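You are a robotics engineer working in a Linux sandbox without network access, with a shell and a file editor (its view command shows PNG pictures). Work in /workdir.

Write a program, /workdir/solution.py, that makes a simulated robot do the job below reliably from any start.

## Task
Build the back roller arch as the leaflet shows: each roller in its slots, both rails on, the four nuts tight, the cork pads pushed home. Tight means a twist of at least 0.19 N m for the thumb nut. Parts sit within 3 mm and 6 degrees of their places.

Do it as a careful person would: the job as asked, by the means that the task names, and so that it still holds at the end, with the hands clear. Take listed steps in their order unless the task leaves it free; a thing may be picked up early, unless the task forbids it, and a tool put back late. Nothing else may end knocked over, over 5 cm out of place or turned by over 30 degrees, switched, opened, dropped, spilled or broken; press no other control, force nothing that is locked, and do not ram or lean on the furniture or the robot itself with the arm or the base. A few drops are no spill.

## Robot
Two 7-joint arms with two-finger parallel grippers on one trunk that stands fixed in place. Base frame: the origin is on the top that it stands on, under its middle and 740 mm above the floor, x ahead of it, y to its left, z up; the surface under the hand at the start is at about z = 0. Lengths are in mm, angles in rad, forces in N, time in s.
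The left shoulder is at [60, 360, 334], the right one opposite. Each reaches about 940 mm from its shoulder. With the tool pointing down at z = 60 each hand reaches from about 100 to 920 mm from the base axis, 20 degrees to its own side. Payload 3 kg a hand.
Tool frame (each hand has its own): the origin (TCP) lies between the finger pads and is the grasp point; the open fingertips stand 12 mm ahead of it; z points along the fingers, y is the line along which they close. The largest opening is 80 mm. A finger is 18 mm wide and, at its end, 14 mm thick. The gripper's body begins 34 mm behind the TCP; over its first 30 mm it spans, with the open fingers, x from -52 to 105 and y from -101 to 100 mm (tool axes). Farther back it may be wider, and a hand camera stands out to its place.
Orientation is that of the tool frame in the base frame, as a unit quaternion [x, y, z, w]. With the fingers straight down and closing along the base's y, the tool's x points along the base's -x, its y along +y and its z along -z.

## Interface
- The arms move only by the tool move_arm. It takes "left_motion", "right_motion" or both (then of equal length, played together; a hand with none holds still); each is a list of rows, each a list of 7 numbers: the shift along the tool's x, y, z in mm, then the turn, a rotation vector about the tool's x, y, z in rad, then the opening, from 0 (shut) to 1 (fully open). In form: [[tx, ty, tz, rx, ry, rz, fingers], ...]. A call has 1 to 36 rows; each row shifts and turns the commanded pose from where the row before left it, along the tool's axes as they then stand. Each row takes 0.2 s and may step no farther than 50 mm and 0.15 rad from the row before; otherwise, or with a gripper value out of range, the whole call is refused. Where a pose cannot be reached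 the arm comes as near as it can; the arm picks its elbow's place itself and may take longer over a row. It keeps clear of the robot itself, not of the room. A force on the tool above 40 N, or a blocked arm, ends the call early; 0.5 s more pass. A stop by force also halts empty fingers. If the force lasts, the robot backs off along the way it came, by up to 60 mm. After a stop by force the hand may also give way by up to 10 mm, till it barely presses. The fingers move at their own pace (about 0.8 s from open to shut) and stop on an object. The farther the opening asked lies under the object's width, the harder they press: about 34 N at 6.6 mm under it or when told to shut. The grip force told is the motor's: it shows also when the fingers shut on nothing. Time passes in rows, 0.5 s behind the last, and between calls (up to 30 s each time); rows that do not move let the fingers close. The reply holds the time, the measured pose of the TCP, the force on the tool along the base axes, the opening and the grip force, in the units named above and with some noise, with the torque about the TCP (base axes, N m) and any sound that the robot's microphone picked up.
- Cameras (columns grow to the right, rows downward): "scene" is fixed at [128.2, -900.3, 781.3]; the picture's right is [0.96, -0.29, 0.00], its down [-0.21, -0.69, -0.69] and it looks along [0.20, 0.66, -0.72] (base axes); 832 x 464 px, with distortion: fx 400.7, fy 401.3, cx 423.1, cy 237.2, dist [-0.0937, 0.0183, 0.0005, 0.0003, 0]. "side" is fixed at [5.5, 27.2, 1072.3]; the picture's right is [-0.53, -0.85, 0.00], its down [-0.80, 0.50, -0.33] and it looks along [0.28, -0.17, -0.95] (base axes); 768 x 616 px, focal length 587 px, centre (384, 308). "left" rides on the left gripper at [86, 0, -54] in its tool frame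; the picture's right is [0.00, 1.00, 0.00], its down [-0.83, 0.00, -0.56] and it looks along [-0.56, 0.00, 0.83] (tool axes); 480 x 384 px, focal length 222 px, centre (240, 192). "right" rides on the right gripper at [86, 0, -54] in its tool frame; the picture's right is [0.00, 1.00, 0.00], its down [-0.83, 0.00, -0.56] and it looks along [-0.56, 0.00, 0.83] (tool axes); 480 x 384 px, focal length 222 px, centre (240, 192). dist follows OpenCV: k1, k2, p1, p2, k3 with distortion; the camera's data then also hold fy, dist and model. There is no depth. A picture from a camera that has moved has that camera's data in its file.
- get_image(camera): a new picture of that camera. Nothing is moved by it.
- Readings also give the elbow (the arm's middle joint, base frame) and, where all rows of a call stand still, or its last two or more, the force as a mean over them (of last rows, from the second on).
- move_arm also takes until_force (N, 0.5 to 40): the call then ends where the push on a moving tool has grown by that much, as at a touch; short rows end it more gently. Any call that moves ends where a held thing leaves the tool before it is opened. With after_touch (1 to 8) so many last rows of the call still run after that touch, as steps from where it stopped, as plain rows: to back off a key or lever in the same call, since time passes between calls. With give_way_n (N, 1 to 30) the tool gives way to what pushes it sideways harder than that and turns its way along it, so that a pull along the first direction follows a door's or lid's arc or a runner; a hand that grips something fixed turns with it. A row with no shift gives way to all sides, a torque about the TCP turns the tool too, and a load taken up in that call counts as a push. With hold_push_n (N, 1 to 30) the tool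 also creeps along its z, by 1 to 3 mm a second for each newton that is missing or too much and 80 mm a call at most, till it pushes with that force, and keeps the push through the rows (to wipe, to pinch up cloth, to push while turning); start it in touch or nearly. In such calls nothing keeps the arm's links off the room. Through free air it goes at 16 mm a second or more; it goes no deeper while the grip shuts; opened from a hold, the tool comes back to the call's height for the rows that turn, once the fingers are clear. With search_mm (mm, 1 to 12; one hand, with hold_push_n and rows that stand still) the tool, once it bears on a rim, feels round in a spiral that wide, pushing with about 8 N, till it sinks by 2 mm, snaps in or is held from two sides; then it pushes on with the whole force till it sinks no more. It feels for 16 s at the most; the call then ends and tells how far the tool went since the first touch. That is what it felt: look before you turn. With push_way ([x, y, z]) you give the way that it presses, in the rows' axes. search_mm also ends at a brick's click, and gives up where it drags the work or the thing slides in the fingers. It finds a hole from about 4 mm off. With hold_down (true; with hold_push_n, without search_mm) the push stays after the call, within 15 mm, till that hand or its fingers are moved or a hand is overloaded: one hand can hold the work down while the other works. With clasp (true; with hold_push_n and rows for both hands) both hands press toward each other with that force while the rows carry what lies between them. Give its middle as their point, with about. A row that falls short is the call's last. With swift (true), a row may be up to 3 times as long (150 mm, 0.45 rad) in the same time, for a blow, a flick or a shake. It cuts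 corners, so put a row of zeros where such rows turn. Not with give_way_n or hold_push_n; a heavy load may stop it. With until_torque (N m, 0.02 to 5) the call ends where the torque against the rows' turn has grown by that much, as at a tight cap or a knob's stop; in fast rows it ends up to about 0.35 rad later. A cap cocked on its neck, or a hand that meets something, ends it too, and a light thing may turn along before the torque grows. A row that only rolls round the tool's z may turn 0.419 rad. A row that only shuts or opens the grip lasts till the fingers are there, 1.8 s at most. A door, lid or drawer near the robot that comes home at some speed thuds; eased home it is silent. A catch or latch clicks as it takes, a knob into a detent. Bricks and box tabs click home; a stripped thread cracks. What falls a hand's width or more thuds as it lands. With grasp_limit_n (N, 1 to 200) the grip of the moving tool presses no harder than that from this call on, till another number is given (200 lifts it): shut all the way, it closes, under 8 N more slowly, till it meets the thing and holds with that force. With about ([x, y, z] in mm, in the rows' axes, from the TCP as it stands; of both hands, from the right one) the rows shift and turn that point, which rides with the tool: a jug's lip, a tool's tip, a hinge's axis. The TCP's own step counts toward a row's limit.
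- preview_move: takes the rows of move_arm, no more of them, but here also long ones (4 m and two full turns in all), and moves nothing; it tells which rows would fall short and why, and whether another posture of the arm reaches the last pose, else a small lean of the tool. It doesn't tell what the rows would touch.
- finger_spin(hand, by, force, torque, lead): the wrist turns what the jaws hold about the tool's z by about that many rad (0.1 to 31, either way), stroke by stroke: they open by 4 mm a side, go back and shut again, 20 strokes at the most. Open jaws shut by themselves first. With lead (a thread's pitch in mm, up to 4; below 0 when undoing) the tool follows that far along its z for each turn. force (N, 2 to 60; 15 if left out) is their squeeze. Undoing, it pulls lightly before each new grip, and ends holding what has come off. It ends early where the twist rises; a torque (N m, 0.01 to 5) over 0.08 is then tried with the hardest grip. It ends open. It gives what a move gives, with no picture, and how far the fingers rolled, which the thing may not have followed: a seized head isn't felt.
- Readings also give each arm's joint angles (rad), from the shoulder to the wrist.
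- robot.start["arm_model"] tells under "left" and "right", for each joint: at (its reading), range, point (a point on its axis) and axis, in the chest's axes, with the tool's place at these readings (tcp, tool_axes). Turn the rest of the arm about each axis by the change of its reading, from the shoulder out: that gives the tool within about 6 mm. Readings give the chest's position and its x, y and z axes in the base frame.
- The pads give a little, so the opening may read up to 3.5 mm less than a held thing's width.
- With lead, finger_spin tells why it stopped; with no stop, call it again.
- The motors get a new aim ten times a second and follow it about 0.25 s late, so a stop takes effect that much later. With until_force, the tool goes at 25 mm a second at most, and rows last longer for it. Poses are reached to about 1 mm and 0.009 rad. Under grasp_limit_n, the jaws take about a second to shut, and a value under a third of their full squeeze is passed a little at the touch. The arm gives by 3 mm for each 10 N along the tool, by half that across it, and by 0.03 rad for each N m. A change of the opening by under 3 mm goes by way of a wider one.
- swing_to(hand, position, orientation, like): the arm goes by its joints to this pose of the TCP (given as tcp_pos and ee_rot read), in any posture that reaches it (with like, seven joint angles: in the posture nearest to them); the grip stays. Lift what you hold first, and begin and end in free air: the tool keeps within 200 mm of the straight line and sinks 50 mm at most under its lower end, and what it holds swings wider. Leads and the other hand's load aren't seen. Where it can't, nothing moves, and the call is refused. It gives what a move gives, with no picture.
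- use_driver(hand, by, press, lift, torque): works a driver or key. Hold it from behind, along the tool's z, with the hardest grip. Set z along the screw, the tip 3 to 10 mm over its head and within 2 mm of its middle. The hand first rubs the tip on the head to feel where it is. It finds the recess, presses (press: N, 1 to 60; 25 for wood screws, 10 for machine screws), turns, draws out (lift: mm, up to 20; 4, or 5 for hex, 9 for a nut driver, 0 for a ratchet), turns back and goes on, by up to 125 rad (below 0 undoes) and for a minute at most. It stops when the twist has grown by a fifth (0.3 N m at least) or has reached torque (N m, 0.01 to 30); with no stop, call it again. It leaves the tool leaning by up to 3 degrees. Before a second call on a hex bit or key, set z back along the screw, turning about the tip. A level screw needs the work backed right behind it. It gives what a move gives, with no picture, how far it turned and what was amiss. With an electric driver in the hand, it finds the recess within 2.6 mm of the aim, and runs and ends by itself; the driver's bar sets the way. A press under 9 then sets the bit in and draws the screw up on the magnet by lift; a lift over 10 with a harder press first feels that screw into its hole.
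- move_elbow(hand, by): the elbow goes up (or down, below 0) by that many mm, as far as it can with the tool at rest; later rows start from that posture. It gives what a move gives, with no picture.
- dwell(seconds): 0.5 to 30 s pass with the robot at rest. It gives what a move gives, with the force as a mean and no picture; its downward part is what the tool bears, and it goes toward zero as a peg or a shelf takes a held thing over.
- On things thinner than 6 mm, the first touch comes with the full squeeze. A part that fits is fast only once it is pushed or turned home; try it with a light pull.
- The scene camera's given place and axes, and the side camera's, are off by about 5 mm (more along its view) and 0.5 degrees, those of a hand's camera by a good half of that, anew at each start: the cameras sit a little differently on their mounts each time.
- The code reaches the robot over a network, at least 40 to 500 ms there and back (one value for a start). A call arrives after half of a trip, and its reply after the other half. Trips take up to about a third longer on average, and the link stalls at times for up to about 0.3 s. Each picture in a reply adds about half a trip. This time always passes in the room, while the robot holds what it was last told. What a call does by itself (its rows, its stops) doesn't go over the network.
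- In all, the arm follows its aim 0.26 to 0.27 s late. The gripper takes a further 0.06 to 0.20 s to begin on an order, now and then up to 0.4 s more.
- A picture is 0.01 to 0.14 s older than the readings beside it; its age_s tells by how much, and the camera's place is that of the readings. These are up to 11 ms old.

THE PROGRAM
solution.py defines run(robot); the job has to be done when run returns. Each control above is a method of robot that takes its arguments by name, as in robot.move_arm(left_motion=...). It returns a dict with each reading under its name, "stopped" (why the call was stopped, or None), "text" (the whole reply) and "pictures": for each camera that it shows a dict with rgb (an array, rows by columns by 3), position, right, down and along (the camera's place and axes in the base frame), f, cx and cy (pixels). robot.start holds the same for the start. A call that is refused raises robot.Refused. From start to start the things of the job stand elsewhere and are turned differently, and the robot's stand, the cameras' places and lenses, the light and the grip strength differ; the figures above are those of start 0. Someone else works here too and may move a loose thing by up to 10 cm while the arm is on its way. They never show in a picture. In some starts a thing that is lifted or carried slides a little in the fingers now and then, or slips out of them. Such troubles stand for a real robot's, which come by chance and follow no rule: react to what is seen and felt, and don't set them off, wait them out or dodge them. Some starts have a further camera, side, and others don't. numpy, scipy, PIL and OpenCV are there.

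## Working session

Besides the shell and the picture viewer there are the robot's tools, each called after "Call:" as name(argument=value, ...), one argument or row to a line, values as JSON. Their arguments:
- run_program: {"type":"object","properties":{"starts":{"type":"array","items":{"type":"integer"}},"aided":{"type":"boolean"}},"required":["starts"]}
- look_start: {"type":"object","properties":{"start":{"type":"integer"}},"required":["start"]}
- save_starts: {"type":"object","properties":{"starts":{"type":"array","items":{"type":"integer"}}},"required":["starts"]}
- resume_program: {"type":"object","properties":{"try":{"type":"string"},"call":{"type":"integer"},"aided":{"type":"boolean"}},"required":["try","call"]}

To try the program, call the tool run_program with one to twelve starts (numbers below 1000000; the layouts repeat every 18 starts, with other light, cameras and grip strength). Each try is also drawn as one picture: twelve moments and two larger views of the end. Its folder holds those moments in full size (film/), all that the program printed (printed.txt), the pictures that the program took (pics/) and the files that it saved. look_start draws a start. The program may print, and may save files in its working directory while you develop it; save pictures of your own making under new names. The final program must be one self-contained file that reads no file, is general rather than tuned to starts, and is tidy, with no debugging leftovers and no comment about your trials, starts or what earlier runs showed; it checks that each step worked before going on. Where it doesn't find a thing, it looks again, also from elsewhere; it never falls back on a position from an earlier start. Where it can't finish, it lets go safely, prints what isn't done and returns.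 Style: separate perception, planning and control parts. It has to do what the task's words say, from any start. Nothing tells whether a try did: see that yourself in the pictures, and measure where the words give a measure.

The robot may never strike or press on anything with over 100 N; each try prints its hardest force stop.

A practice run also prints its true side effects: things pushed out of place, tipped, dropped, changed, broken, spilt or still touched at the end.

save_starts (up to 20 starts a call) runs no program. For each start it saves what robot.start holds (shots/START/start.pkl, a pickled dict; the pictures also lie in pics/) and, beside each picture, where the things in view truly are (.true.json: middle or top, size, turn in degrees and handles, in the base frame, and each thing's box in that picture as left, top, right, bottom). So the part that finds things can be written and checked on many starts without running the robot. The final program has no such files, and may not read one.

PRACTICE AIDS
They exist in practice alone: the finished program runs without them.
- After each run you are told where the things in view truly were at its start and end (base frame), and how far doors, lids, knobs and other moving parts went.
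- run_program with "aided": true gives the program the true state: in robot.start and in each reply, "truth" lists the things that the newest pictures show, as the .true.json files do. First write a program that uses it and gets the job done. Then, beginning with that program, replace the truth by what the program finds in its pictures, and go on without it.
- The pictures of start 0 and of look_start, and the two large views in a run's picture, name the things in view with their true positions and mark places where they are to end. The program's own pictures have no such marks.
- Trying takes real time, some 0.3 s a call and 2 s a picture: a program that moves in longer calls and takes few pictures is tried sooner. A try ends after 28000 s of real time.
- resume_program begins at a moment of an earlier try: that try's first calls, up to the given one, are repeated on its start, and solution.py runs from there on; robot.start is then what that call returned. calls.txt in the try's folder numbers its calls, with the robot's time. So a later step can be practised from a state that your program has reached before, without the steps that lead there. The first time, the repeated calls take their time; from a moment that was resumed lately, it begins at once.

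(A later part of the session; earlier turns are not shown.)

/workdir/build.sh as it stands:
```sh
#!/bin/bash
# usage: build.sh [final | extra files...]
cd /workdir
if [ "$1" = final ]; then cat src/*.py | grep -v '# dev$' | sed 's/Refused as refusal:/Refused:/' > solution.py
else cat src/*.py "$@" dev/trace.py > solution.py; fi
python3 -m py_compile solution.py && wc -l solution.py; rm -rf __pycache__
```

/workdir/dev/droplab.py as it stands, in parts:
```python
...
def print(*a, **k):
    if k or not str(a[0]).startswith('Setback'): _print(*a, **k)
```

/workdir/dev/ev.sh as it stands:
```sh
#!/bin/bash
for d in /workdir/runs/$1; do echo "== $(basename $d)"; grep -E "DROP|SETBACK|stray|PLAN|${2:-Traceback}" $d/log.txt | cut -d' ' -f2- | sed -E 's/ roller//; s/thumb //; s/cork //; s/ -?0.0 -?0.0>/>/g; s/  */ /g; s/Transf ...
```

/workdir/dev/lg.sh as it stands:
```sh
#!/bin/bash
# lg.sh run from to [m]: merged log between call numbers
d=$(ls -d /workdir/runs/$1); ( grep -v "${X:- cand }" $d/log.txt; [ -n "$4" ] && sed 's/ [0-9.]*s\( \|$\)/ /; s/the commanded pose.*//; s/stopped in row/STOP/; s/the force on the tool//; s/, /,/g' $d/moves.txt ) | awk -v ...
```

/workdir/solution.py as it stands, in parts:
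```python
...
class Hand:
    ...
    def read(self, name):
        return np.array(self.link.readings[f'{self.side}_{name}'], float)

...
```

```bash
cd /workdir && ./build.sh && cd dev && W=160 ./ev.sh "036_*"; grep -h "40 N\|4[0-9].* N" ../runs/036_start175/moves.txt | grep -i stop | cut -c1-250 | head; for s in 174 176; do grep -n "would not go" ../runs/035_start$s/log.txt | head -2; done
```

```text
2803 solution.py
== 036_start175
#15 stray pad<308 55 63|19 13 -31> tilt 146.12 q0.70 s0.2 ERR [-0.2 0 0.5] yaw -8.4 tilt 146
#15 PLAN rescue pad<308 55 63|19 13 -31> right <308 50 56|-160 -13 21> 33.84
#28 PLAN pad<307 56 113|19 13 -31> right None -> aside <90 150 23|150> 18.51
#55 stray pad<89 150 28|150> tilt 180.00 q0.60 s0.1 ERR [0.6 0 0.2] yaw -0.4 tilt 180
#55 PLAN shove pad<510 124 -0|5> left <583 134 18|-84 -15 0> [-40. -4. 0.] 0 8
#85 stray pad<476 120 0|5> tilt 0.00 q0.80 s0.1 ERR [0.1 0 0.2] yaw -0.4 tilt 0
#85 PLAN pad<476 120 0|5> left <476 120 14|5> -> [167. 0.] <328 59 44|179> 3.67
#119 PLAN rescue pad<89 150 28|150> left <114 136 18|-29 40 0> 17.80
#132 PLAN handover left <465 13 322|-9 21 -52> <414 -13 317|-3 -28 49> 16.57
#146 PLAN handover right <337 -21 318|158 -28 -49> <302 21 321|164 21 52> 22.38
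#160 PLAN pad<312 -5 308|133 -5 47> left None -> aside <457 196 19|-150 40 0> 9.51
#191 stray pad<480 210 0|29> tilt 0.00 q0.80 s0.1 ERR [0.4 0 0.2] yaw -0.2 tilt 0
#191 PLAN pad<480 210 0|29> left <480 210 14|29> -> [-167. 0.] <322 -274 44|178> 2.65
129:398 #203 SETBACK a ridged roller would not go onto its seat
102:194 #122 SETBACK a ridged roller would not go onto its seat
```

```bash
cd /workdir/dev && W=150 ./lg.sh 035_start174 140 215 | grep -v "fit frame" | head -40; echo; W=150 ./lg.sh 035_start176 55 140 | grep -v "fit frame" | head -40
```

```text
#140 fit ridged<485.5 244.7 18.0|-1.9> [0.29 0.08] sh 0.81 sup 0.75 s 0.12 ERR [-0.5 -0.3 -0. ] yaw 0.1 tilt 11
#151 nudged 0.43 0.89
#151 fit ridged<450.6 120.6 55.1|-89.8 11.8 -0.2> [14.80 11.58] sh 0.93 sup 0.85 s 0.69 ERR [ 0.6 -0.4 -0.9] yaw 0.2 tilt 12
#156 PLAN ridged<450.0 120.0 18.0|90.0> right <450.0 120.0 18.0|90.0> -> [-80. 0.] <355.5 -91.6 55.8|1.0 0.0 -8.0> 1.05
#161 fit ridged<449.6 119.4 18.0|90.5> [0.76 0.54] sh 0.18 sup 0.11 s 0.32 ERR [ 8.6 -0.6 -0. ] yaw 2.5 tilt 34
#161 lost ridged<450.0 120.0 18.0|90.0>
#161 SETBACK something has been moved
#171 fit pad<563.6 149.3 0.0|-73.8> [0.09 0.00] sh 0.89 sup 0.88 s 0.21 ERR [0.6 0.3 0.2]
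#171 trace ridged [439.94 121.94 18. ] 0.79
#171 trace ridged [529.94 271.94 50.36] 0.37
#180 stray ridged<441.0 120.3 18.0|-91.8> tilt 0.00 q0.69 s0.1 ERR [ 0. 0.3 -0. ] yaw 0.2 tilt 34
#180 PLAN ridged<441.0 120.3 18.0|-91.8> left <441.0 120.3 18.0|-91.8> -> [-80. 0.] <355.5 -91.6 55.8|1.0 0.0 -8.0> 0.98
#184 fit ridged<440.9 120.6 18.0|-91.8> [0.38 0.00] sh 0.77 sup 0.68 s 0.12 ERR [-0.1 0.6 -0. ] yaw 0.2 tilt 34
#194 fit ridged<356.2 -91.5 155.1|1.2 0.0 -7.9> [1.19 0.25] sh 0.88 sup 0.89 s 0.38 ERR [ 0.2 -0.5 0.1] yaw 0.2 tilt 33
#197 fit ridged<357.8 -90.7 97.9|1.2 0.0 -7.9> [0.09 0.04] sh 0.89 sup 0.90 s 0.34 ERR [-0.2 -0.7 -0.1] yaw 0.2 tilt 33
#199 lowered [17.28] True
#202 nudged 0.59 0.79
#202 fit ridged<356.8 -91.4 94.9|1.8 -6.6 -8.1> [0.30 6.51] sh 0.82 sup 0.75 s 0.51 ERR [-0.2 -0.4 -0.1] yaw -4.2 tilt 36
#203 SETBACK a ridged would not go onto its seat
#203 PLAN ridged<356.8 -91.4 94.9|1.8 -6.6 -8.1> left None -> [-80. 0.] <356.0 -91.5 56.8|-178.1 6.3 8.2> 3.85
#206 fit ridged<356.4 -91.1 156.0|-178.9 -0.1 7.9> [0.11 0.08] sh 0.90 sup 0.90 s 0.43 ERR [-0.6 -0.1 -0. ] yaw 0.1 tilt 52
#209 fit ridged<354.9 -91.1 99.3|-179.0 0.0 7.8> [0.03 0.09] sh 0.92 sup 0.90 s 0.43 ERR [-0.1 -0.1 -0.7] yaw 0.0 tilt 52
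#211 lowered [1.] False
#215 nudged 0.67 0.45
#215 fit ridged<356.2 -90.6 53.9|1.0 -0.1 0.7> [0.86 0.72] sh 0.79 sup 0.58 s 0.38 ERR [ 0.2 0.4 -0.1] yaw 0.0 tilt 55
#215 seat error [0.86 0.08]
#215 PLAN ball<275.9 108.4 24.0|37.7> left <275.9 108.4 24.0|-142.3 -0.0 -8.0> -> [-40. 0.] <356.2 -131.1 66.1|-179.0 -0.0 8.0> 3.65

#56 fit ridged<358.7 -657.3 18.0|-22.7> [0.65 0.02] sh 0.83 sup 0.78 s 0.12 ERR [-0.3 -0.3 -0. ]
#66 fit ridged<296.0 -102.0 154.9|11.4 -0.1 -0.1> [0.73 0.34] sh 0.89 sup 0.86 s 0.37 ERR [ 0. -0. -0.1] yaw 0.4 tilt 4
#69 fit ridged<296.1 -101.3 97.7|10.8> [0.13 0.20] sh 0.92 sup 0.92 s 0.36 ERR [ 0.1 -0.3 -0.3] yaw 0.8 tilt 4
#71 lowered [0.77] False
#75 fit ridged<294.5 -101.8 54.3|10.8 0.0 0.1> [0.07 0.14] sh 0.83 sup 0.78 s 0.37 ERR [-0.5 0.2 0.3]
#75 seat error [0.07 0.08]
#75 PLAN ridged<141.4 152.7 18.0|72.8> right <141.4 152.7 18.0|72.8> -> [0. 0.] <309.6 -180.4 69.5|10.9> 1.14
#80 fit ridged<141.1 152.7 18.0|72.7> [0.27 0.15] sh 0.83 sup 0.80 s 0.12 ERR [ 0.1 -0.3 0. ]
#89 fit ridged<308.8 -180.5 169.4|11.1 0.0 -0.3> [0.53 0.25] sh 0.92 sup 0.92 s 0.39 ERR [-0.2 -0.5 -0.6] yaw 0.1 tilt 1
#92 fit ridged<309.4 -178.9 112.9|11.0 -0.3 -0.0> [0.04 0.25] sh 0.93 sup 0.92 s 0.41 ERR [ 0.4 0.1 -0.1] yaw 0.0 tilt 1
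#94 lowered [0.69] False
#98 fit ridged<310.5 -181.1 67.9|11.0 -0.1 -0.1> [0.88 0.10] sh 0.89 sup 0.85 s 0.34 ERR [ 0.5 -0.1 -0.1]
#98 seat error [0.88 0.08]
#98 PLAN ridged<290.8 -475.9 24.0|0.2> right <291.7 -475.1 29.9|-0.9 7.9 -8.1> -> [80. 0.] <325.6 -259.3 61.8|10.9 8.0 -0.0> 9.30
#103 fit ridged<290.4 -476.2 24.0|0.2> [0.51 0.06] sh 0.85 sup 0.81 s 0.13 ERR [ 0.4 -0.2 -0. ]
#113 fit ridged<325.1 -259.5 155.6|11.3 0.1 7.7> [0.97 0.46] sh 0.88 sup 0.83 s 0.39 ERR [ 0.1 0.5 -0.4] yaw 0.3 tilt 8
#116 fit ridged<324.0 -259.6 98.4|10.8 -0.1 7.9> [0.13 0.14] sh 0.88 sup 0.84 s 0.39 ERR [ 0. 0.4 -0.6] yaw -0.2 tilt 8
#118 lowered [16.26] True
#121 fit ridged<324.5 -257.5 94.3|10.9 -7.0 7.9> [0.73 7.02] sh 0.90 sup 0.84 s 0.46 ERR [ 0.5 -0.5 0.3] yaw -1.1 tilt 15
#122 SETBACK a ridged would not go onto its seat
#122 PLAN ridged<324.5 -257.5 94.3|10.9 -7.0 7.9> right None -> [80. 0.] <326.8 -259.6 60.9|12.9 14.6 8.4> 4.21
#125 fit ridged<324.9 -259.2 155.6|10.9 -0.1 16.0> [0.13 0.22] sh 0.91 sup 0.87 s 0.53 ERR [-0.1 -0.2 0.6] yaw -0.1 tilt 22
#128 fit ridged<323.9 -259.3 97.5|10.8 -0.1 16.1> [0.06 0.08] sh 0.92 sup 0.86 s 0.53 ERR [-0.1 -0.3 -0.5] yaw -0.2 tilt 22
#130 lowered [0.24] False
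#134 fit ridged<323.9 -259.9 54.3|10.9 0.0 -0.1> [1.06 0.07] sh 0.87 sup 0.81 s 0.42 ERR [-0.1 0.1 0.3] yaw -0.1 tilt 30
#134 seat error [1.06 0.03]
#134 PLAN ball<295.3 63.9 24.0|-0.0> left <295.3 63.9 24.0|-0.0> -> [-40. 0.] <302.1 -141.5 66.1|-169.1 0.0 8.0> 2.68
#140 fit ball<295.0 64.2 24.0|0.0> [0.46 0.04] sh 0.76 sup 0.65 s 0.16 ERR [-0. 0.2 -0. ]
```

Call:
run_program(
  starts=[177,178,179,180,181,182,183,184,185,186,187,188],
  aided=true,
)

```text
start 177: the program ran to its end; ended at 1377 s after 749 calls; force stops 0; side effects: none; picture: runs/037_start177/film.png
truly, at the start (base frame, mm): arch frame middle [348.0, -285.0, 37.0], turned -89.0 degrees; smooth roller middle [243.0, 19.0, 24.0], turned -95.0 degrees; ridged roller middle [259.0, 133.0, 18.0], turned -179.0 degrees; ball roller middle [295.0, -521.0, 24.0], turned -90.0 degrees; ridged roller middle [295.0, -577.0, 24.0], turned -90.0 degrees; ball roller middle [238.0, -37.0, 24.0], turned -95.0 degrees; ridged roller middle [212.0, -790.0, 18.0], turned 133.0 degrees; smooth roller middle [295.0, -633.0, 24.0], turned -90.0 degrees; curved rail middle [191.0, -301.0, 26.0], turned -98.0 degrees; cork pad middle [392.0, -37.0, 14.0], turned -98.0 degrees; curved rail middle [462.0, -294.0, 26.0], turned -88.0 degrees; cork pad middle [514.0, 53.0, 14.0], turned 61.0 degrees; thumb nut middle [482.0, -567.0, 8.0], turned -10.0 degrees; thumb nut middle [413.0, -594.0, 8.0], turned 123.0 degrees; thumb nut middle [424.0, -519.0, 8.0], turned 110.0 degrees; thumb nut middle [541.0, -573.0, 8.0], turned -18.0 degrees
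truly, at the end (base frame, mm): arch frame middle [348.0, -285.0, 37.0], turned -89.0 degrees; smooth roller middle [351.0, -405.0, 37.0], turned 91.0 degrees; ridged roller middle [348.0, -285.0, 68.0], turned -89.0 degrees; ball roller middle [349.0, -325.0, 64.0], turned -89.0 degrees; ridged roller middle [350.0, -365.0, 54.0], turned -89.0 degrees; ball roller middle [347.0, -245.0, 64.0], turned 91.0 degrees; ridged roller middle [347.0, -205.0, 54.0], turned 91.0 degrees; smooth roller middle [346.0, -166.0, 37.0], turned 91.0 degrees; curved rail middle [414.0, -283.0, 56.0], turned -88.0 degrees; cork pad middle [352.0, -453.0, 40.0], turned 91.0 degrees; curved rail middle [283.0, -287.0, 56.0], turned -89.0 degrees; cork pad middle [344.0, -119.0, 40.0], turned -89.0 degrees; thumb nut middle [410.0, -118.0, 44.0], turned 47.0 degrees; thumb nut middle [418.0, -450.0, 44.0], turned 16.0 degrees; thumb nut middle [278.0, -121.0, 44.0], turned -101.0 degrees; thumb nut middle [286.0, -453.0, 44.0], turned 127.0 degrees
The arch is built.

start 178: the program ran to its end; ended at 1468 s after 696 calls; force stops 1, the hardest at 40 N; side effects: none; picture: runs/037_start178/film.png
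truly, at the start (base frame, mm): arch frame middle [331.0, -184.0, 37.0], turned -88.0 degrees; smooth roller middle [231.0, 106.0, 24.0], turned -98.0 degrees; ridged roller middle [77.0, -188.0, 18.0], turned 141.0 degrees; ball roller middle [301.0, -410.0, 24.0], turned -89.0 degrees; ridged roller middle [303.0, -466.0, 24.0], turned -89.0 degrees; ball roller middle [224.0, 50.0, 24.0], turned -98.0 degrees; ridged roller middle [212.0, -642.0, 18.0], turned -97.0 degrees; smooth roller middle [304.0, -522.0, 24.0], turned -89.0 degrees; curved rail middle [214.0, -181.0, 26.0], turned -92.0 degrees; cork pad middle [422.0, 86.0, 14.0], turned -110.0 degrees; curved rail middle [454.0, -200.0, 26.0], turned -88.0 degrees; cork pad middle [534.0, 186.0, 14.0], turned 162.0 degrees; thumb nut middle [443.0, -468.0, 8.0], turned -68.0 degrees; thumb nut middle [635.0, -422.0, 8.0], turned 95.0 degrees; thumb nut middle [418.0, -536.0, 8.0], turned 50.0 degrees; thumb nut middle [533.0, -484.0, 8.0], turned -165.0 degrees
truly, at the end (base frame, mm): arch frame middle [331.0, -185.0, 37.0], turned -88.0 degrees; smooth roller middle [327.0, -65.0, 37.0], turned -88.0 degrees; ridged roller middle [327.0, -105.0, 54.0], turned -88.0 degrees; ball roller middle [333.0, -225.0, 64.0], turned -88.0 degrees; ridged roller middle [335.0, -265.0, 54.0], turned -88.0 degrees; ball roller middle [330.0, -146.0, 64.0], turned -88.0 degrees; ridged roller middle [331.0, -185.0, 68.0], turned -88.0 degrees; smooth roller middle [336.0, -304.0, 37.0], turned -88.0 degrees; curved rail middle [265.0, -188.0, 56.0], turned -88.0 degrees; cork pad middle [338.0, -352.0, 40.0], turned 92.0 degrees; curved rail middle [397.0, -181.0, 56.0], turned -88.0 degrees; cork pad middle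 [324.0, -18.0, 40.0], turned -88.0 degrees; thumb nut middle [258.0, -22.0, 44.0], turned 30.0 degrees; thumb nut middle [272.0, -353.0, 44.0], turned 2.0 degrees; thumb nut middle [404.0, -348.0, 44.0], turned -55.0 degrees; thumb nut middle [390.0, -16.0, 44.0], turned -108.0 degrees
The arch is built.

start 179: the program ran to its end; ended at 1716 s after 800 calls; force stops 0; side effects: none; picture: runs/037_start179/film.png
truly, at the start (base frame, mm): arch frame middle [337.0, -180.0, 37.0], turned -85.0 degrees; smooth roller middle [268.0, 126.0, 24.0], turned -83.0 degrees; ridged roller middle [298.0, 243.0, 18.0], turned -56.0 degrees; ball roller middle [276.0, -433.0, 24.0], turned -91.0 degrees; ridged roller middle [275.0, -488.0, 24.0], turned -91.0 degrees; ball roller middle [114.0, -116.0, 17.0], turned 171.0 degrees; ridged roller middle [274.0, -665.0, 18.0], turned 138.0 degrees; smooth roller middle [273.0, -544.0, 24.0], turned -91.0 degrees; curved rail middle [203.0, -210.0, 26.0], turned -90.0 degrees; cork pad middle [424.0, 77.0, 14.0], turned 133.0 degrees; curved rail middle [477.0, -180.0, 26.0], turned -90.0 degrees; cork pad middle [466.0, 179.0, 14.0], turned 66.0 degrees; thumb nut middle [528.0, -463.0, 8.0], turned -158.0 degrees; thumb nut middle [479.0, -462.0, 8.0], turned 165.0 degrees; thumb nut middle [535.0, -524.0, 8.0], turned -22.0 degrees; thumb nut middle [401.0, -474.0, 8.0], turned -122.0 degrees
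truly, at the end (base frame, mm): arch frame middle [336.0, -180.0, 37.0], turned -86.0 degrees; smooth roller middle [327.0, -61.0, 37.0], turned -85.0 degrees; ridged roller middle [330.0, -100.0, 54.0], turned 94.0 degrees; ball roller middle [340.0, -220.0, 64.0], turned -85.0 degrees; ridged roller middle [342.0, -260.0, 54.0], turned -85.0 degrees; ball roller middle [333.0, -140.0, 64.0], turned 95.0 degrees; ridged roller middle [336.0, -180.0, 68.0], turned 95.0 degrees; smooth roller middle [347.0, -299.0, 37.0], turned -86.0 degrees; curved rail middle [402.0, -175.0, 56.0], turned 94.0 degrees; cork pad middle [323.0, -14.0, 40.0], turned -86.0 degrees; curved rail middle [271.0, -185.0, 56.0], turned -86.0 degrees; cork pad middle [349.0, -346.0, 40.0], turned -86.0 degrees; thumb nut middle [258.0, -20.0, 44.0], turned -159.0 degrees; thumb nut middle [389.0, -9.0, 44.0], turned -138.0 degrees; thumb nut middle [283.0, -351.0, 44.0], turned -138.0 degrees; thumb nut middle [415.0, -340.0, 44.0], turned 131.0 degrees
Setback: a rail slipped out of the fingers.
The arch is built.

start 180: the program ran to its end; ended at 1708 s after 875 calls; force stops 0; side effects: none; picture: runs/037_start180/film.png
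truly, at the start (base frame, mm): arch frame middle [348.0, -170.0, 37.0], turned -88.0 degrees; smooth roller middle [275.0, 159.0, 24.0], turned -90.0 degrees; ridged roller middle [275.0, 215.0, 24.0], turned -90.0 degrees; ball roller middle [275.0, -463.0, 24.0], turned -94.0 degrees; ridged roller middle [272.0, -518.0, 24.0], turned -94.0 degrees; ball roller middle [275.0, 103.0, 24.0], turned -90.0 degrees; ridged roller middle [265.0, -630.0, 24.0], turned -94.0 degrees; smooth roller middle [228.0, -224.0, 18.0], turned 175.0 degrees; curved rail middle [134.0, -98.0, 26.0], turned -91.0 degrees; cork pad middle [347.0, 288.0, 14.0], turned 86.0 degrees; curved rail middle [465.0, -180.0, 26.0], turned -90.0 degrees; cork pad middle [449.0, 217.0, 14.0], turned 26.0 degrees; thumb nut middle [421.0, -448.0, 8.0], turned 95.0 degrees; thumb nut middle [433.0, -521.0, 8.0], turned 73.0 degrees; thumb nut middle [598.0, -417.0, 8.0], turned -152.0 degrees; thumb nut middle [487.0, -432.0, 8.0], turned -139.0 degrees
truly, at the end (base frame, mm): arch frame middle [348.0, -171.0, 37.0], turned -88.0 degrees; smooth roller middle [345.0, -51.0, 37.0], turned -88.0 degrees; ridged roller middle [346.0, -91.0, 54.0], turned 92.0 degrees; ball roller middle [349.0, -211.0, 64.0], turned -88.0 degrees; ridged roller middle [350.0, -250.0, 54.0], turned -88.0 degrees; ball roller middle [347.0, -131.0, 64.0], turned -88.0 degrees; ridged roller middle [348.0, -170.0, 68.0], turned -88.0 degrees; smooth roller middle [352.0, -290.0, 37.0], turned 92.0 degrees; curved rail middle [414.0, -168.0, 56.0], turned 92.0 degrees; cork pad middle [343.0, -4.0, 40.0], turned -88.0 degrees; curved rail middle [282.0, -173.0, 56.0], turned -88.0 degrees; cork pad middle [352.0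, -338.0, 40.0], turned 91.0 degrees; thumb nut middle [277.0, -6.0, 44.0], turned -174.0 degrees; thumb nut middle [418.0, -335.0, 44.0], turned -40.0 degrees; thumb nut middle [286.0, -338.0, 44.0], turned 35.0 degrees; thumb nut middle [409.0, -3.0, 44.0], turned -88.0 degrees
Setback: a ball roller slipped out of the fingers.
The arch is built.

start 181: the program ran to its end; ended at 1633 s after 754 calls; force stops 0; side effects: none; picture: runs/037_start181/film.png
truly, at the start (base frame, mm): arch frame middle [350.0, -178.0, 37.0], turned -93.0 degrees; smooth roller middle [279.0, 110.0, 24.0], turned -83.0 degrees; ridged roller middle [273.0, 166.0, 24.0], turned -83.0 degrees; ball roller middle [295.0, -421.0, 24.0], turned -90.0 degrees; ridged roller middle [295.0, -477.0, 24.0], turned -90.0 degrees; ball roller middle [590.0, 174.0, 17.0], turned -16.0 degrees; ridged roller middle [295.0, -589.0, 24.0], turned -90.0 degrees; smooth roller middle [290.0, -681.0, 18.0], turned 116.0 degrees; curved rail middle [119.0, -40.0, 26.0], turned 76.0 degrees; cork pad middle [472.0, 126.0, 14.0], turned -116.0 degrees; curved rail middle [478.0, -166.0, 26.0], turned -93.0 degrees; cork pad middle [466.0, 242.0, 14.0], turned -87.0 degrees; thumb nut middle [439.0, -544.0, 8.0], turned -71.0 degrees; thumb nut middle [158.0, -288.0, 8.0], turned -61.0 degrees; thumb nut middle [411.0, -437.0, 8.0], turned -47.0 degrees; thumb nut middle [592.0, -462.0, 8.0], turned 164.0 degrees
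truly, at the end (base frame, mm): arch frame middle [350.0, -178.0, 37.0], turned -93.0 degrees; smooth roller middle [344.0, -298.0, 37.0], turned 87.0 degrees; ridged roller middle [355.0, -99.0, 54.0], turned -93.0 degrees; ball roller middle [348.0, -218.0, 65.0], turned -93.0 degrees; ridged roller middle [345.0, -258.0, 54.0], turned -93.0 degrees; ball roller middle [352.0, -139.0, 65.0], turned -93.0 degrees; ridged roller middle [350.0, -178.0, 68.0], turned 87.0 degrees; smooth roller middle [356.0, -59.0, 37.0], turned -93.0 degrees; curved rail middle [416.0, -183.0, 56.0], turned 87.0 degrees; cork pad middle [359.0, -12.0, 40.0], turned 87.0 degrees; curved rail middle [284.0, -175.0, 56.0], turned -93.0 degrees; cork pad middle [340.0, -345.0, 40.0], turned -93.0 degrees; thumb nut middle [425.0, -16.0, 44.0], turned -1.0 degrees; thumb nut middle [275.0, -340.0, 44.0], turned 144.0 degrees; thumb nut middle [406.0, -348.0, 44.0], turned -90.0 degrees; thumb nut middle [293.0, -9.0, 44.0], turned 130.0 degrees
The arch is built.

start 182: the program ran to its end; ended at 1575 s after 829 calls; force stops 0; side effects: none; picture: runs/037_start182/film.png
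truly, at the start (base frame, mm): arch frame middle [326.0, 21.0, 37.0], turned -92.0 degrees; smooth roller middle [319.0, 313.0, 24.0], turned -91.0 degrees; ridged roller middle [339.0, 454.0, 18.0], turned 125.0 degrees; ball roller middle [273.0, -205.0, 24.0], turned -88.0 degrees; ridged roller middle [276.0, -261.0, 24.0], turned -88.0 degrees; ball roller middle [319.0, 256.0, 24.0], turned -91.0 degrees; ridged roller middle [408.0, -419.0, 18.0], turned 38.0 degrees; smooth roller middle [132.0, 80.0, 18.0], turned -161.0 degrees; curved rail middle [218.0, 20.0, 26.0], turned -90.0 degrees; cork pad middle [512.0, 323.0, 14.0], turned -67.0 degrees; curved rail middle [462.0, 30.0, 26.0], turned -96.0 degrees; cork pad middle [482.0, 420.0, 14.0], turned -64.0 degrees; thumb nut middle [394.0, -269.0, 8.0], turned 128.0 degrees; thumb nut middle [531.0, -332.0, 8.0], turned 150.0 degrees; thumb nut middle [463.0, -209.0, 8.0], turned 51.0 degrees; thumb nut middle [551.0, -252.0, 8.0], turned -22.0 degrees
truly, at the end (base frame, mm): arch frame middle [326.0, 20.0, 37.0], turned -92.0 degrees; smooth roller middle [330.0, 139.0, 37.0], turned -92.0 degrees; ridged roller middle [327.0, 100.0, 54.0], turned -92.0 degrees; ball roller middle [323.0, -20.0, 64.0], turned -92.0 degrees; ridged roller middle [326.0, 20.0, 68.0], turned -92.0 degrees; ball roller middle [326.0, 60.0, 65.0], turned -92.0 degrees; ridged roller middle [323.0, -60.0, 54.0], turned -92.0 degrees; smooth roller middle [321.0, -100.0, 37.0], turned -92.0 degrees; curved rail middle [391.0, 17.0, 56.0], turned 88.0 degrees; cork pad middle [331.0, 187.0, 40.0], turned 88.0 degrees; curved rail middle [259.0, 22.0, 56.0], turned -92.0 degrees; cork pad middle [320.0, -147.0, 40.0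], turned 88.0 degrees; thumb nut middle [386.0, -148.0, 44.0], turned -125.0 degrees; thumb nut middle [397.0, 184.0, 44.0], turned -134.0 degrees; thumb nut middle [265.0, 188.0, 44.0], turned 123.0 degrees; thumb nut middle [254.0, -144.0, 44.0], turned -74.0 degrees
Setback: something has been moved.
The arch is built.

start 183: the program ran to its end; ended at 1520 s after 738 calls; force stops 0; side effects: none; picture: runs/037_start183/film.png
truly, at the start (base frame, mm): arch frame middle [326.0, -182.0, 37.0], turned -89.0 degrees; smooth roller middle [356.0, 134.0, 18.0], turned -169.0 degrees; ridged roller middle [286.0, 237.0, 18.0], turned -4.0 degrees; ball roller middle [270.0, -404.0, 24.0], turned -90.0 degrees; ridged roller middle [270.0, -460.0, 24.0], turned -90.0 degrees; ball roller middle [182.0, 59.0, 24.0], turned -90.0 degrees; ridged roller middle [270.0, -572.0, 24.0], turned -90.0 degrees; smooth roller middle [334.0, -634.0, 18.0], turned -89.0 degrees; curved rail middle [198.0, -176.0, 26.0], turned -86.0 degrees; cork pad middle [452.0, 49.0, 14.0], turned -86.0 degrees; curved rail middle [471.0, -205.0, 26.0], turned -93.0 degrees; cork pad middle [465.0, 167.0, 14.0], turned -167.0 degrees; thumb nut middle [423.0, -452.0, 8.0], turned 81.0 degrees; thumb nut middle [589.0, -459.0, 8.0], turned 3.0 degrees; thumb nut middle [416.0, -506.0, 8.0], turned 86.0 degrees; thumb nut middle [598.0, -406.0, 8.0], turned 29.0 degrees
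truly, at the end (base frame, mm): arch frame middle [325.0, -183.0, 37.0], turned -89.0 degrees; smooth roller middle [324.0, -64.0, 37.0], turned 91.0 degrees; ridged roller middle [325.0, -183.0, 68.0], turned 91.0 degrees; ball roller middle [326.0, -222.0, 64.0], turned 91.0 degrees; ridged roller middle [326.0, -263.0, 54.0], turned -89.0 degrees; ball roller middle [325.0, -143.0, 64.0], turned 91.0 degrees; ridged roller middle [325.0, -103.0, 54.0], turned -89.0 degrees; smooth roller middle [326.0, -303.0, 37.0], turned -89.0 degrees; curved rail middle [392.0, -182.0, 56.0], turned 91.0 degrees; cork pad middle [327.0, -350.0, 40.0], turned 90.0 degrees; curved rail middle [260.0, -184.0, 56.0], turned -89.0 degrees; cork pad middle [324.0, -16.0, 40.0], turned 90.0 degrees; thumb nut middle [258.0, -18.0, 44.0], turned 44.0 degrees; thumb nut middle [390.0, -17.0, 44.0], turned -47.0 degrees; thumb nut middle [393.0, -349.0, 44.0], turned -12.0 degrees; thumb nut middle [261.0, -350.0, 44.0], turned -61.0 degrees
The arch is built.

start 184: the program ran to its end; ended at 1512 s after 795 calls; force stops 0; side effects: none; picture: runs/037_start184/film.png
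truly, at the start (base frame, mm): arch frame middle [351.0, -95.0, 37.0], turned -94.0 degrees; smooth roller middle [328.0, 261.0, 24.0], turned -85.0 degrees; ridged roller middle [323.0, 316.0, 24.0], turned -85.0 degrees; ball roller middle [295.0, -321.0, 24.0], turned -90.0 degrees; ridged roller middle [295.0, -377.0, 24.0], turned -90.0 degrees; ball roller middle [332.0, 204.0, 24.0], turned -85.0 degrees; ridged roller middle [225.0, -579.0, 18.0], turned 148.0 degrees; smooth roller middle [565.0, -486.0, 18.0], turned -2.0 degrees; curved rail middle [214.0, -67.0, 26.0], turned -86.0 degrees; cork pad middle [455.0, 329.0, 14.0], turned 174.0 degrees; curved rail middle [480.0, -66.0, 26.0], turned -91.0 degrees; cork pad middle [545.0, 297.0, 14.0], turned -36.0 degrees; thumb nut middle [444.0, -406.0, 8.0], turned -94.0 degrees; thumb nut middle [615.0, -352.0, 8.0], turned -27.0 degrees; thumb nut middle [147.0, -267.0, 8.0], turned 87.0 degrees; thumb nut middle [421.0, -343.0, 8.0], turned 108.0 degrees
truly, at the end (base frame, mm): arch frame middle [351.0, -95.0, 37.0], turned -94.0 degrees; smooth roller middle [360.0, 25.0, 37.0], turned -94.0 degrees; ridged roller middle [350.0, -95.0, 68.0], turned -94.0 degrees; ball roller middle [355.0, -55.0, 64.0], turned 86.0 degrees; ridged roller middle [356.0, -15.0, 54.0], turned -94.0 degrees; ball roller middle [349.0, -134.0, 64.0], turned 86.0 degrees; ridged roller middle [344.0, -175.0, 54.0], turned 86.0 degrees; smooth roller middle [342.0, -214.0, 37.0], turned 86.0 degrees; curved rail middle [285.0, -90.0, 56.0], turned -94.0 degrees; cork pad middle [338.0, -261.0, 40.0], turned -94.0 degrees; curved rail middle [417.0, -99.0, 56.0], turned 86.0 degrees; cork pad middle [363.0, 72.0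, 40.0], turned 86.0 degrees; thumb nut middle [404.0, -265.0, 44.0], turned -39.0 degrees; thumb nut middle [297.0, 76.0, 44.0], turned -100.0 degrees; thumb nut middle [272.0, -255.0, 44.0], turned -3.0 degrees; thumb nut middle [429.0, 66.0, 44.0], turned -146.0 degrees
Setback: a smooth roller slipped out of the fingers.
Setback: the frame or the part in the fingers has shifted.
The arch is built.

start 185: the program ran to its end; ended at 1482 s after 828 calls; force stops 0; side effects: none; picture: runs/037_start185/film.png
truly, at the start (base frame, mm): arch frame middle [355.0, -179.0, 37.0], turned -91.0 degrees; smooth roller middle [315.0, 262.0, 18.0], turned 74.0 degrees; ridged roller middle [140.0, 43.0, 18.0], turned -11.0 degrees; ball roller middle [306.0, -413.0, 24.0], turned -95.0 degrees; ridged roller middle [301.0, -469.0, 24.0], turned -95.0 degrees; ball roller middle [547.0, 251.0, 17.0], turned -90.0 degrees; ridged roller middle [396.0, -684.0, 18.0], turned 53.0 degrees; smooth roller middle [296.0, -524.0, 24.0], turned -95.0 degrees; curved rail middle [221.0, -158.0, 26.0], turned -90.0 degrees; cork pad middle [451.0, 81.0, 14.0], turned -106.0 degrees; curved rail middle [489.0, -176.0, 26.0], turned -91.0 degrees; cork pad middle [477.0, 175.0, 14.0], turned -97.0 degrees; thumb nut middle [474.0, -566.0, 8.0], turned -17.0 degrees; thumb nut middle [508.0, -436.0, 8.0], turned 90.0 degrees; thumb nut middle [424.0, -426.0, 8.0], turned 60.0 degrees; thumb nut middle [442.0, -510.0, 8.0], turned -64.0 degrees
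truly, at the end (base frame, mm): arch frame middle [356.0, -179.0, 37.0], turned -91.0 degrees; smooth roller middle [358.0, -59.0, 37.0], turned -91.0 degrees; ridged roller middle [356.0, -99.0, 54.0], turned -91.0 degrees; ball roller middle [357.0, -139.0, 64.0], turned -91.0 degrees; ridged roller middle [354.0, -259.0, 54.0], turned -91.0 degrees; ball roller middle [355.0, -218.0, 65.0], turned 89.0 degrees; ridged roller middle [356.0, -179.0, 68.0], turned 89.0 degrees; smooth roller middle [354.0, -298.0, 37.0], turned -91.0 degrees; curved rail middle [422.0, -179.0, 56.0], turned 89.0 degrees; cork pad middle [358.0, -12.0, 40.0], turned 89.0 degrees; curved rail middle [290.0, -178.0, 56.0], turned 89.0 degrees; cork pad middle [353.0, -346.0, 40.0], turned 89.0 degrees; thumb nut middle [419.0, -346.0, 44.0], turned -133.0 degrees; thumb nut middle [287.0, -344.0, 44.0], turned -22.0 degrees; thumb nut middle [292.0, -12.0, 44.0], turned -174.0 degrees; thumb nut middle [424.0, -14.0, 44.0], turned -7.0 degrees
The arch is built.

start 186: the program ran to its end; ended at 1772 s after 961 calls; force stops 0; side effects: none; picture: runs/037_start186/film.png
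truly, at the start (base frame, mm): arch frame middle [326.0, -287.0, 37.0], turned -89.0 degrees; smooth roller middle [290.0, 40.0, 24.0], turned -90.0 degrees; ridged roller middle [305.0, 130.0, 18.0], turned 138.0 degrees; ball roller middle [289.0, -517.0, 24.0], turned -91.0 degrees; ridged roller middle [288.0, -572.0, 24.0], turned -91.0 degrees; ball roller middle [56.0, -129.0, 17.0], turned 2.0 degrees; ridged roller middle [386.0, -782.0, 18.0], turned -29.0 degrees; smooth roller middle [288.0, -628.0, 24.0], turned -91.0 degrees; curved rail middle [195.0, -276.0, 26.0], turned -82.0 degrees; cork pad middle [435.0, -36.0, 14.0], turned 119.0 degrees; curved rail middle [432.0, -315.0, 26.0], turned -91.0 degrees; cork pad middle [589.0, 91.0, 14.0], turned -87.0 degrees; thumb nut middle [492.0, -613.0, 8.0], turned -161.0 degrees; thumb nut middle [111.0, -488.0, 8.0], turned 74.0 degrees; thumb nut middle [491.0, -550.0, 8.0], turned 40.0 degrees; thumb nut middle [438.0, -633.0, 8.0], turned -13.0 degrees
truly, at the end (base frame, mm): arch frame middle [326.0, -288.0, 37.0], turned -90.0 degrees; smooth roller middle [325.0, -168.0, 37.0], turned -90.0 degrees; ridged roller middle [326.0, -287.0, 68.0], turned 90.0 degrees; ball roller middle [326.0, -328.0, 64.0], turned -90.0 degrees; ridged roller middle [327.0, -367.0, 54.0], turned -90.0 degrees; ball roller middle [326.0, -247.0, 64.0], turned 90.0 degrees; ridged roller middle [325.0, -208.0, 54.0], turned -90.0 degrees; smooth roller middle [327.0, -407.0, 37.0], turned -90.0 degrees; curved rail middle [260.0, -289.0, 56.0], turned -90.0 degrees; cork pad middle [325.0, -121.0, 40.0], turned -90.0 degrees; curved rail middle [392.0, -288.0, 56.0], turned -90.0 degrees; cork pad middle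 [326.0, -455.0, 40.0], turned -90.0 degrees; thumb nut middle [261.0, -454.0, 44.0], turned 148.0 degrees; thumb nut middle [393.0, -454.0, 44.0], turned 147.0 degrees; thumb nut middle [391.0, -122.0, 44.0], turned 113.0 degrees; thumb nut middle [259.0, -122.0, 44.0], turned 60.0 degrees
Setback: a thumb nut slipped out of the fingers.
Setback: a thumb nut slipped out of the fingers.
The arch is built.

start 187: the program ran to its end; ended at 1380 s after 771 calls; force stops 0; side effects: none; picture: runs/037_start187/film.png
truly, at the start (base frame, mm): arch frame middle [350.0, -174.0, 37.0], turned -89.0 degrees; smooth roller middle [290.0, 108.0, 24.0], turned -87.0 degrees; ridged roller middle [287.0, 164.0, 24.0], turned -87.0 degrees; ball roller middle [260.0, -411.0, 24.0], turned -83.0 degrees; ridged roller middle [267.0, -466.0, 24.0], turned -83.0 degrees; ball roller middle [294.0, 52.0, 24.0], turned -87.0 degrees; ridged roller middle [305.0, -688.0, 18.0], turned -180.0 degrees; smooth roller middle [501.0, -637.0, 18.0], turned 121.0 degrees; curved rail middle [213.0, -173.0, 26.0], turned -90.0 degrees; cork pad middle [329.0, 249.0, 14.0], turned -133.0 degrees; curved rail middle [465.0, -180.0, 26.0], turned -90.0 degrees; cork pad middle [574.0, 196.0, 14.0], turned -178.0 degrees; thumb nut middle [163.0, -239.0, 8.0], turned 150.0 degrees; thumb nut middle [617.0, -443.0, 8.0], turned -113.0 degrees; thumb nut middle [405.0, -409.0, 8.0], turned -39.0 degrees; thumb nut middle [563.0, -502.0, 8.0], turned -48.0 degrees
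truly, at the end (base frame, mm): arch frame middle [350.0, -174.0, 37.0], turned -89.0 degrees; smooth roller middle [353.0, -294.0, 37.0], turned 91.0 degrees; ridged roller middle [348.0, -95.0, 54.0], turned -89.0 degrees; ball roller middle [351.0, -215.0, 64.0], turned -89.0 degrees; ridged roller middle [352.0, -254.0, 54.0], turned -89.0 degrees; ball roller middle [350.0, -135.0, 64.0], turned -89.0 degrees; ridged roller middle [350.0, -175.0, 68.0], turned 91.0 degrees; smooth roller middle [347.0, -55.0, 37.0], turned -89.0 degrees; curved rail middle [284.0, -176.0, 56.0], turned -89.0 degrees; cork pad middle [354.0, -341.0, 40.0], turned 91.0 degrees; curved rail middle [416.0, -173.0, 56.0], turned -89.0 degrees; cork pad middle [346.0, -7.0, 40.0], turned -89.0 degrees; thumb nut middle [288.0, -341.0, 44.0], turned 111.0 degrees; thumb nut middle [420.0, -339.0, 44.0], turned -14.0 degrees; thumb nut middle [281.0, -10.0, 44.0], turned -80.0 degrees; thumb nut middle [413.0, -7.0, 44.0], turned 10.0 degrees
Setback: a smooth roller slipped out of the fingers.
Setback: a thumb nut could not be gripped.
The arch is built.

start 188: the program ran to its end; ended at 1282 s after 720 calls; force stops 0; side effects: none; picture: runs/037_start188/film.png
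truly, at the start (base frame, mm): arch frame middle [350.0, -179.0, 37.0], turned -88.0 degrees; smooth roller middle [285.0, 107.0, 24.0], turned -91.0 degrees; ridged roller middle [286.0, 163.0, 24.0], turned -91.0 degrees; ball roller middle [300.0, -416.0, 24.0], turned -93.0 degrees; ridged roller middle [297.0, -471.0, 24.0], turned -93.0 degrees; ball roller middle [119.0, -154.0, 17.0], turned 9.0 degrees; ridged roller middle [344.0, -673.0, 18.0], turned 120.0 degrees; smooth roller middle [294.0, -527.0, 24.0], turned -93.0 degrees; curved rail middle [231.0, -191.0, 26.0], turned -88.0 degrees; cork pad middle [295.0, 270.0, 14.0], turned 66.0 degrees; curved rail middle [465.0, -180.0, 26.0], turned -90.0 degrees; cork pad middle [474.0, 120.0, 14.0], turned 162.0 degrees; thumb nut middle [638.0, -460.0, 8.0], turned -154.0 degrees; thumb nut middle [559.0, -479.0, 8.0], turned 31.0 degrees; thumb nut middle [495.0, -478.0, 8.0], turned 8.0 degrees; thumb nut middle [430.0, -411.0, 8.0], turned -88.0 degrees
truly, at the end (base frame, mm): arch frame middle [350.0, -180.0, 37.0], turned -88.0 degrees; smooth roller middle [347.0, -60.0, 37.0], turned 92.0 degrees; ridged roller middle [347.0, -100.0, 54.0], turned 92.0 degrees; ball roller middle [351.0, -220.0, 64.0], turned -88.0 degrees; ridged roller middle [352.0, -260.0, 54.0], turned -88.0 degrees; ball roller middle [349.0, -140.0, 65.0], turned -88.0 degrees; ridged roller middle [349.0, -180.0, 68.0], turned 92.0 degrees; smooth roller middle [354.0, -300.0, 37.0], turned -88.0 degrees; curved rail middle [416.0, -179.0, 56.0], turned 92.0 degrees; cork pad middle [354.0, -347.0, 40.0], turned 91.0 degrees; curved rail middle [284.0, -183.0, 56.0], turned -88.0 degrees; cork pad middle [345.0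, -13.0, 40.0], turned -88.0 degrees; thumb nut middle [288.0, -348.0, 44.0], turned 55.0 degrees; thumb nut middle [279.0, -16.0, 44.0], turned 21.0 degrees; thumb nut middle [411.0, -12.0, 44.0], turned 63.0 degrees; thumb nut middle [420.0, -344.0, 44.0], turned 56.0 degrees
The arch is built.
```

```bash
cd /workdir && ls runs/037_start187 | head -20; cd dev; grep -n "could not be gripped" ../runs/037_start187/log.txt; c=$(grep "could not be gripped" ../runs/037_start187/log.txt | awk '{print substr($2,2)}'); W=190 ./lg.sh 037_start187 $((c-10)) $((c+1)) m; grep -h "screwed" ../runs/037_*/log.txt | awk '{print $7,$8}' | sort | uniq -c; grep -h "pressed" ../runs/037_*/log.txt | awk '{print $4}' | sort -n | tr '\n' ' '
```

```text
calls.txt
film
film.png
log.txt
moves.txt
pics
printed.txt
scenes.pkl
solution.py
trace.pkl
240:1087 #606 SETBACK a thumb nut could not be gripped
#596 swing l 0 <347.1 321.2 400.1|-16.3 -12.7 11.4> F [-0.3,0.4,-0.3] M [-0.02,0.01,0.01] gap 40.6 
#597 swing l 0 <165.8 -135.5 127.7|-88.4 -20.1 0.1> F [0.4,-0.6,-0.5] M [0.01,0.01,0.01] gap 40.6 
#598 swing l 0 <162.2 -228.2 74.3|-88.4 -20.1 0.1> F [0.6,-0.8,-0.3] M [0.02,0.03,0.0] gap 40.6 
#599 move_ l 1 <162.2 -228.3 74.5|-88.4 -20.1 0.1> F [-0.1,0.7,0.0] M [0.04,0.01,0.01] gap 40.6 
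#600 fit nut<163.3 -239.2 -0.0|3.9> [0.62 2.27] sh 0.76 sup 0.73 s 0.19 ERR [ 0.3 -0.2 -0.5]
#601 move_ l 2 <163.2 -227.9 60.0|-88.4 -20.1 0.1> F [-0.5,0.8,0.2] M [0.0,-0.01,0.0] gap 40.6 
#602 move_ l 5 <162.8 -227.8 34.4|-88.4 -20.1 0.1> F [0.0,-0.4,0.2] M [-0.01,-0.01,-0.01] gap 40.6 
#603 move_ l 5 <163.5 -234.0 15.5|-88.5 -20.1 0.1> F [-0.1,0.3,0.6] M [0.0,0.01,0.0] gap 40.6 
#604 move_ l 1 <163.1 -235.2 15.5|-88.4 -20.1 0.1> F [-1.1,0.6,-0.1] M [0.03,-0.02,0.0] gap 0.0 
#605 move_ l 1 <163.1 -235.2 15.5|-88.4 -20.1 0.1> F [0.0,-0.3,0.4] M [0.0,-0.01,0.04] gap 40.0 
#606 move_ l 7 <162.6 -227.2 74.9|-88.5 -20.2 0.2> F [0.3,-0.4,0.1] M [0.01,-0.01,0.01] gap 40.0 
#606 lost nut<163.3 -239.2 -0.0|1.6>
#606 SETBACK a nut could not be gripped
#607 swing l 0 <163.3 -168.2 170.6|-90.2 -16.2 -0.1> F [-0.3,0.7,-0.5] M [0.0,0.01,-0.02] gap 40.0 
     48 True True
-0.58 -0.47 -0.46 -0.43 -0.43 -0.43 -0.40 -0.39 -0.39 -0.38 -0.38 -0.33 -0.31 -0.27 -0.27 -0.26 -0.25 -0.25 -0.23 -0.22 -0.18 -0.17 -0.16 -0.15 
```

```bash
cd /workdir && ./build.sh final && awk 'length>120 {print FILENAME": "FNR": "length}' solution.py; python3 -m pyflakes solution.py 2>&1 | head; grep -n "note\|truth\|dev\b\|start [0-9]\|trial\|debug" solution.py | head -20; cat > tmp/unused.py <<'EOF'
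import ast,re,collections
src=open('solution.py').read();t=ast.parse(src)
words=collections.Counter(re.findall(r'\w+',re.sub(r'""".*?"""','',src,flags=re.S)))
for n in ast.walk(t):
    if isinstance(n,(ast.FunctionDef,ast.ClassDef)) and words[n.name]<2 and not n.name.startswith('__'): print('unused',n.name)
    if isinstance(n,ast.Name) and isinstance(n.ctx,ast.Store) and words[n.id]<2: print('unused',n.id,n.lineno)
    if isinstance(n,ast.Attribute) and isinstance(n.ctx,ast.Store) and words[n.attr]<2: print('unused',n.attr,n.lineno)
    if isinstance(n,(ast.Import,ast.ImportFrom)):
        for a in n.names:
            if words[a.asname or a.name]<2: print('unused import',a.name)
    if isinstance(n,ast.FunctionDef):
        st={m.id for m in ast.walk(n) if isinstance(m,ast.Name) and isinstance(m.ctx,ast.Store)}|{a.arg for a in n.args.args}
        ld={m.id for m in ast.walk(n) if isinstance(m,ast.Name) and isinstance(m.ctx,ast.Load)}
        for v in st-ld-{'_','self'}: print('unused local',n.name,v)
EOF
python3 tmp/unused.py; sed -n 1,330p solution.py | sed -n '1,212p'
```

```text
2726 solution.py
python3.13: No module named pyflakes
unused import heapq
unused run
"""Builds the back roller arch as its leaflet shows: rollers, rails, thumb nuts, cork pads.

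The parts of this file, each using only those before it:
  Geometry    poses and shapes
  Models      the things of the job and the robot's own body
  Perception  finds and measures the things in the hand cameras' pictures
  Planning    chooses grips, postures, paths and viewpoints
  Control     drives the arms and the grippers
  The job     runs the steps in order and checks each of them

Lengths are in mm. Angles are in degrees, except for joint angles and rotation vectors.
"""
import heapq
import itertools
from collections import namedtuple
from contextlib import suppress
from functools import cached_property, lru_cache
from typing import NamedTuple

import cv2
import numpy as np
from scipy import ndimage
from scipy.sparse.csgraph import dijkstra
from scipy.spatial import ConvexHull, cKDTree
from scipy.spatial.transform import Rotation


# ======================================================================================
# Geometry
# ======================================================================================

def unit(v):
    v = np.asarray(v, float)
    return v / np.maximum(np.linalg.norm(v, axis=-1, keepdims=True), 1e-12)


def length(v):
    return np.linalg.norm(v, axis=-1)


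def dot(a, b):
    return np.sum(a * b, axis=-1)


def pose(position=(0, 0, 0), rotation=np.eye(3)):
    out = np.eye(4)
    out[:3, 3], out[:3, :3] = position, rotation
    return out


def shift(x=0.0, y=0.0, z=0.0):
    return pose((x, y, z))


def turn(x=0.0, y=0.0, z=0.0):
    return pose(rotation=Rotation.from_rotvec((x, y, z), degrees=True).as_matrix())


def inverse(place):
    return pose(-place[:3, :3].T @ place[:3, 3], place[:3, :3].T)


def apply(place, points):
    return np.asarray(points, float) @ place[:3, :3].T + place[:3, 3]


def rotation_between(a, b):
    """The rotation vector, in the axes of pose a, that turns it into pose b."""
    return Rotation.from_matrix(a[:3, :3].T @ b[:3, :3]).as_rotvec()


def difference(a, b):
    """The distance and the angle between two poses."""
    return length(b[:3, 3] - a[:3, 3]), np.degrees(length(rotation_between(a, b)))


def between(a, b, share):
    rotation = Rotation.from_rotvec(share * rotation_between(a, b)).as_matrix()
    return pose(a[:3, 3] + share * (b[:3, 3] - a[:3, 3]), a[:3, :3] @ rotation)


def heading(place):
    return np.degrees(np.arctan2(place[1, 0], place[0, 0]))


def angle(u, v):
    return np.degrees(np.arccos(np.clip(dot(unit(u), unit(v)), -1, 1)))


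def both_ways(*values):
    return sorted({sign * value for value in values for sign in (1, -1)})


def thinned(points, spacing):
    """Indices of the first point in each cell of a grid."""
    cells = np.floor(points / spacing).astype(np.int64) + 2 ** 15
    return np.sort(np.unique(cells @ (2 ** 16) ** np.arange(points.shape[1]), return_index=True)[1])


def spread_out(points, count):
    """So many of the points, as far from each other as can be."""
    chosen, distances = [0], np.full(len(points), np.inf)
    while len(chosen) < min(count, len(points)):
        distances = np.minimum(distances, length(points - points[chosen[-1]]))
        chosen.append(np.argmax(distances))
    return points[chosen]


def box(xs, ys, zs):
    return np.array(list(itertools.product(xs, ys, zs)), float)


def prism(outline, ys):
    """An outline in x and z, drawn out along y."""
    return np.array([(x, y, z) for x, z in outline for y in ys], float)


def lathe(profile, sides=24):
    """A profile of (z, radius), turned about the z axis."""
    angles = np.arange(sides) * 2 * np.pi / sides
    return np.array([(r * np.cos(a), r * np.sin(a), z) for z, r in profile for a in angles])


def mirrored(pieces, axis):
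    return pieces + [piece * np.where(np.arange(3) == axis, -1, 1) for piece in pieces]


UP = np.array([0.0, 0.0, 1.0])
DOWN = turn(y=180)
FAR = 30.0
GLOBE = lathe([(np.cos(a), np.sin(a)) for a in np.linspace(0.2, np.pi - 0.2, 7)], 12) * 1.05
Edges = namedtuple('Edges', 'points tangents normals_a normals_b')
Skin = namedtuple('Skin', 'points normals')


class Shape:
    """A rigid shape: the union of convex pieces, each given by its corners."""

    def __init__(self, pieces, spacing=3.0):
        self.pieces, self.spacing = pieces, spacing
        self.hulls = [ConvexHull(piece) for piece in pieces]
        self.planes = [np.unique(hull.equations.round(7), axis=0) for hull in self.hulls]
        self.corners = np.vstack(pieces)
        self.centres = np.array([(piece.min(0) + piece.max(0)) / 2 for piece in pieces])
        self.radii = np.array([length(p - c).max() for p, c in zip(pieces, self.centres)])

    def gaps(self, points):
        """How far at least each point lies outside the shape; negative inside."""
        return np.min([(planes[:, :3] @ points.T + planes[:, 3:]).max(0) for planes in self.planes], axis=0)

    def hides(self, points, eye, grown=-0.1):
        """Which points the shape hides from the eye."""
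        hidden = np.zeros(len(points), bool)
        rays = eye - points
        offsets = eye - self.centres
        along = np.clip(unit(rays) @ offsets.T, 0, length(rays)[:, None])
        near = dot(offsets, offsets) + along * (along - 2 * unit(rays) @ offsets.T) < (self.radii + grown) ** 2
        for piece in np.flatnonzero(near.any(0)):
            planes, some = self.planes[piece], np.flatnonzero(near[:, piece] & ~hidden)
            heights = points[some] @ planes[:, :3].T + planes[:, 3] - grown
            slopes = rays[some] @ planes[:, :3].T + 1e-9
            crossings = -heights / slopes
            hidden[some] = (np.where(slopes < 0, crossings, 0).max(1, initial=0)
                            < np.where(slopes > 0, crossings, 1).min(1, initial=1))
        return hidden

    def _exposed(self, points, normals):
        """Which surface points aren't buried in another piece."""
        return self.gaps(points + 0.005 * normals) > 0

    @cached_property
    def edges(self):
        """Points along all edges, with the normals of the two faces that meet there."""
        rows = []
        for hull in self.hulls:
            normals = hull.equations[:, :3]
            for face, corner in zip(*np.nonzero(hull.neighbors > np.arange(len(normals))[:, None])):
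                other = hull.neighbors[face, corner]
                if normals[face] @ normals[other] < 0.99999:
                    a, b = hull.points[np.delete(hull.simplices[face], corner)]
                    count, tangent = max(1, round(length(b - a) / self.spacing)), unit(b - a)
                    rows += [(a + (b - a) * (i + 0.5) / count, tangent, normals[face], normals[other])
                             for i in range(count)]
        points, tangents, normals_a, normals_b = np.array(rows).transpose(1, 0, 2)
        keep = np.all([self._exposed(points - 0.03 * unit(np.cross(np.cross(own, other), own)), own)
                       for own, other in ((normals_a, normals_b), (normals_b, normals_a))], axis=0)
        return Edges(points[keep], tangents[keep], normals_a[keep], normals_b[keep])

    @cached_property
    def skin(self):
        """Evenly spread points of the surface, with their normals."""
        random, points, normals = np.random.default_rng(0), [], []
        for hull in self.hulls:
            corners = hull.points[hull.simplices]
            areas = length(np.cross(corners[:, 1] - corners[:, 0], corners[:, 2] - corners[:, 0]))
            faces = random.choice(len(areas), int(2 * areas.sum() / self.spacing ** 2) + 1, p=areas / areas.sum())
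            points.append(np.einsum('nc,ncx->nx', random.dirichlet(np.ones(3), len(faces)), corners[faces]))
            normals.append(hull.equations[faces, :3])
        points, normals = np.vstack(points), np.vstack(normals)
        keep = np.flatnonzero(self._exposed(points, normals))
        keep = keep[thinned(points[keep], self.spacing)]
        return Skin(points[keep], normals[keep])

    @cached_property
    def cloud(self):
        """Points that stand for the shape as an obstacle."""
        return np.vstack([self.edges.points[thinned(self.edges.points, 2)], self.skin.points])

    @cached_property
    def sparse(self):
        return self.cloud[thinned(self.cloud, 6)]
```

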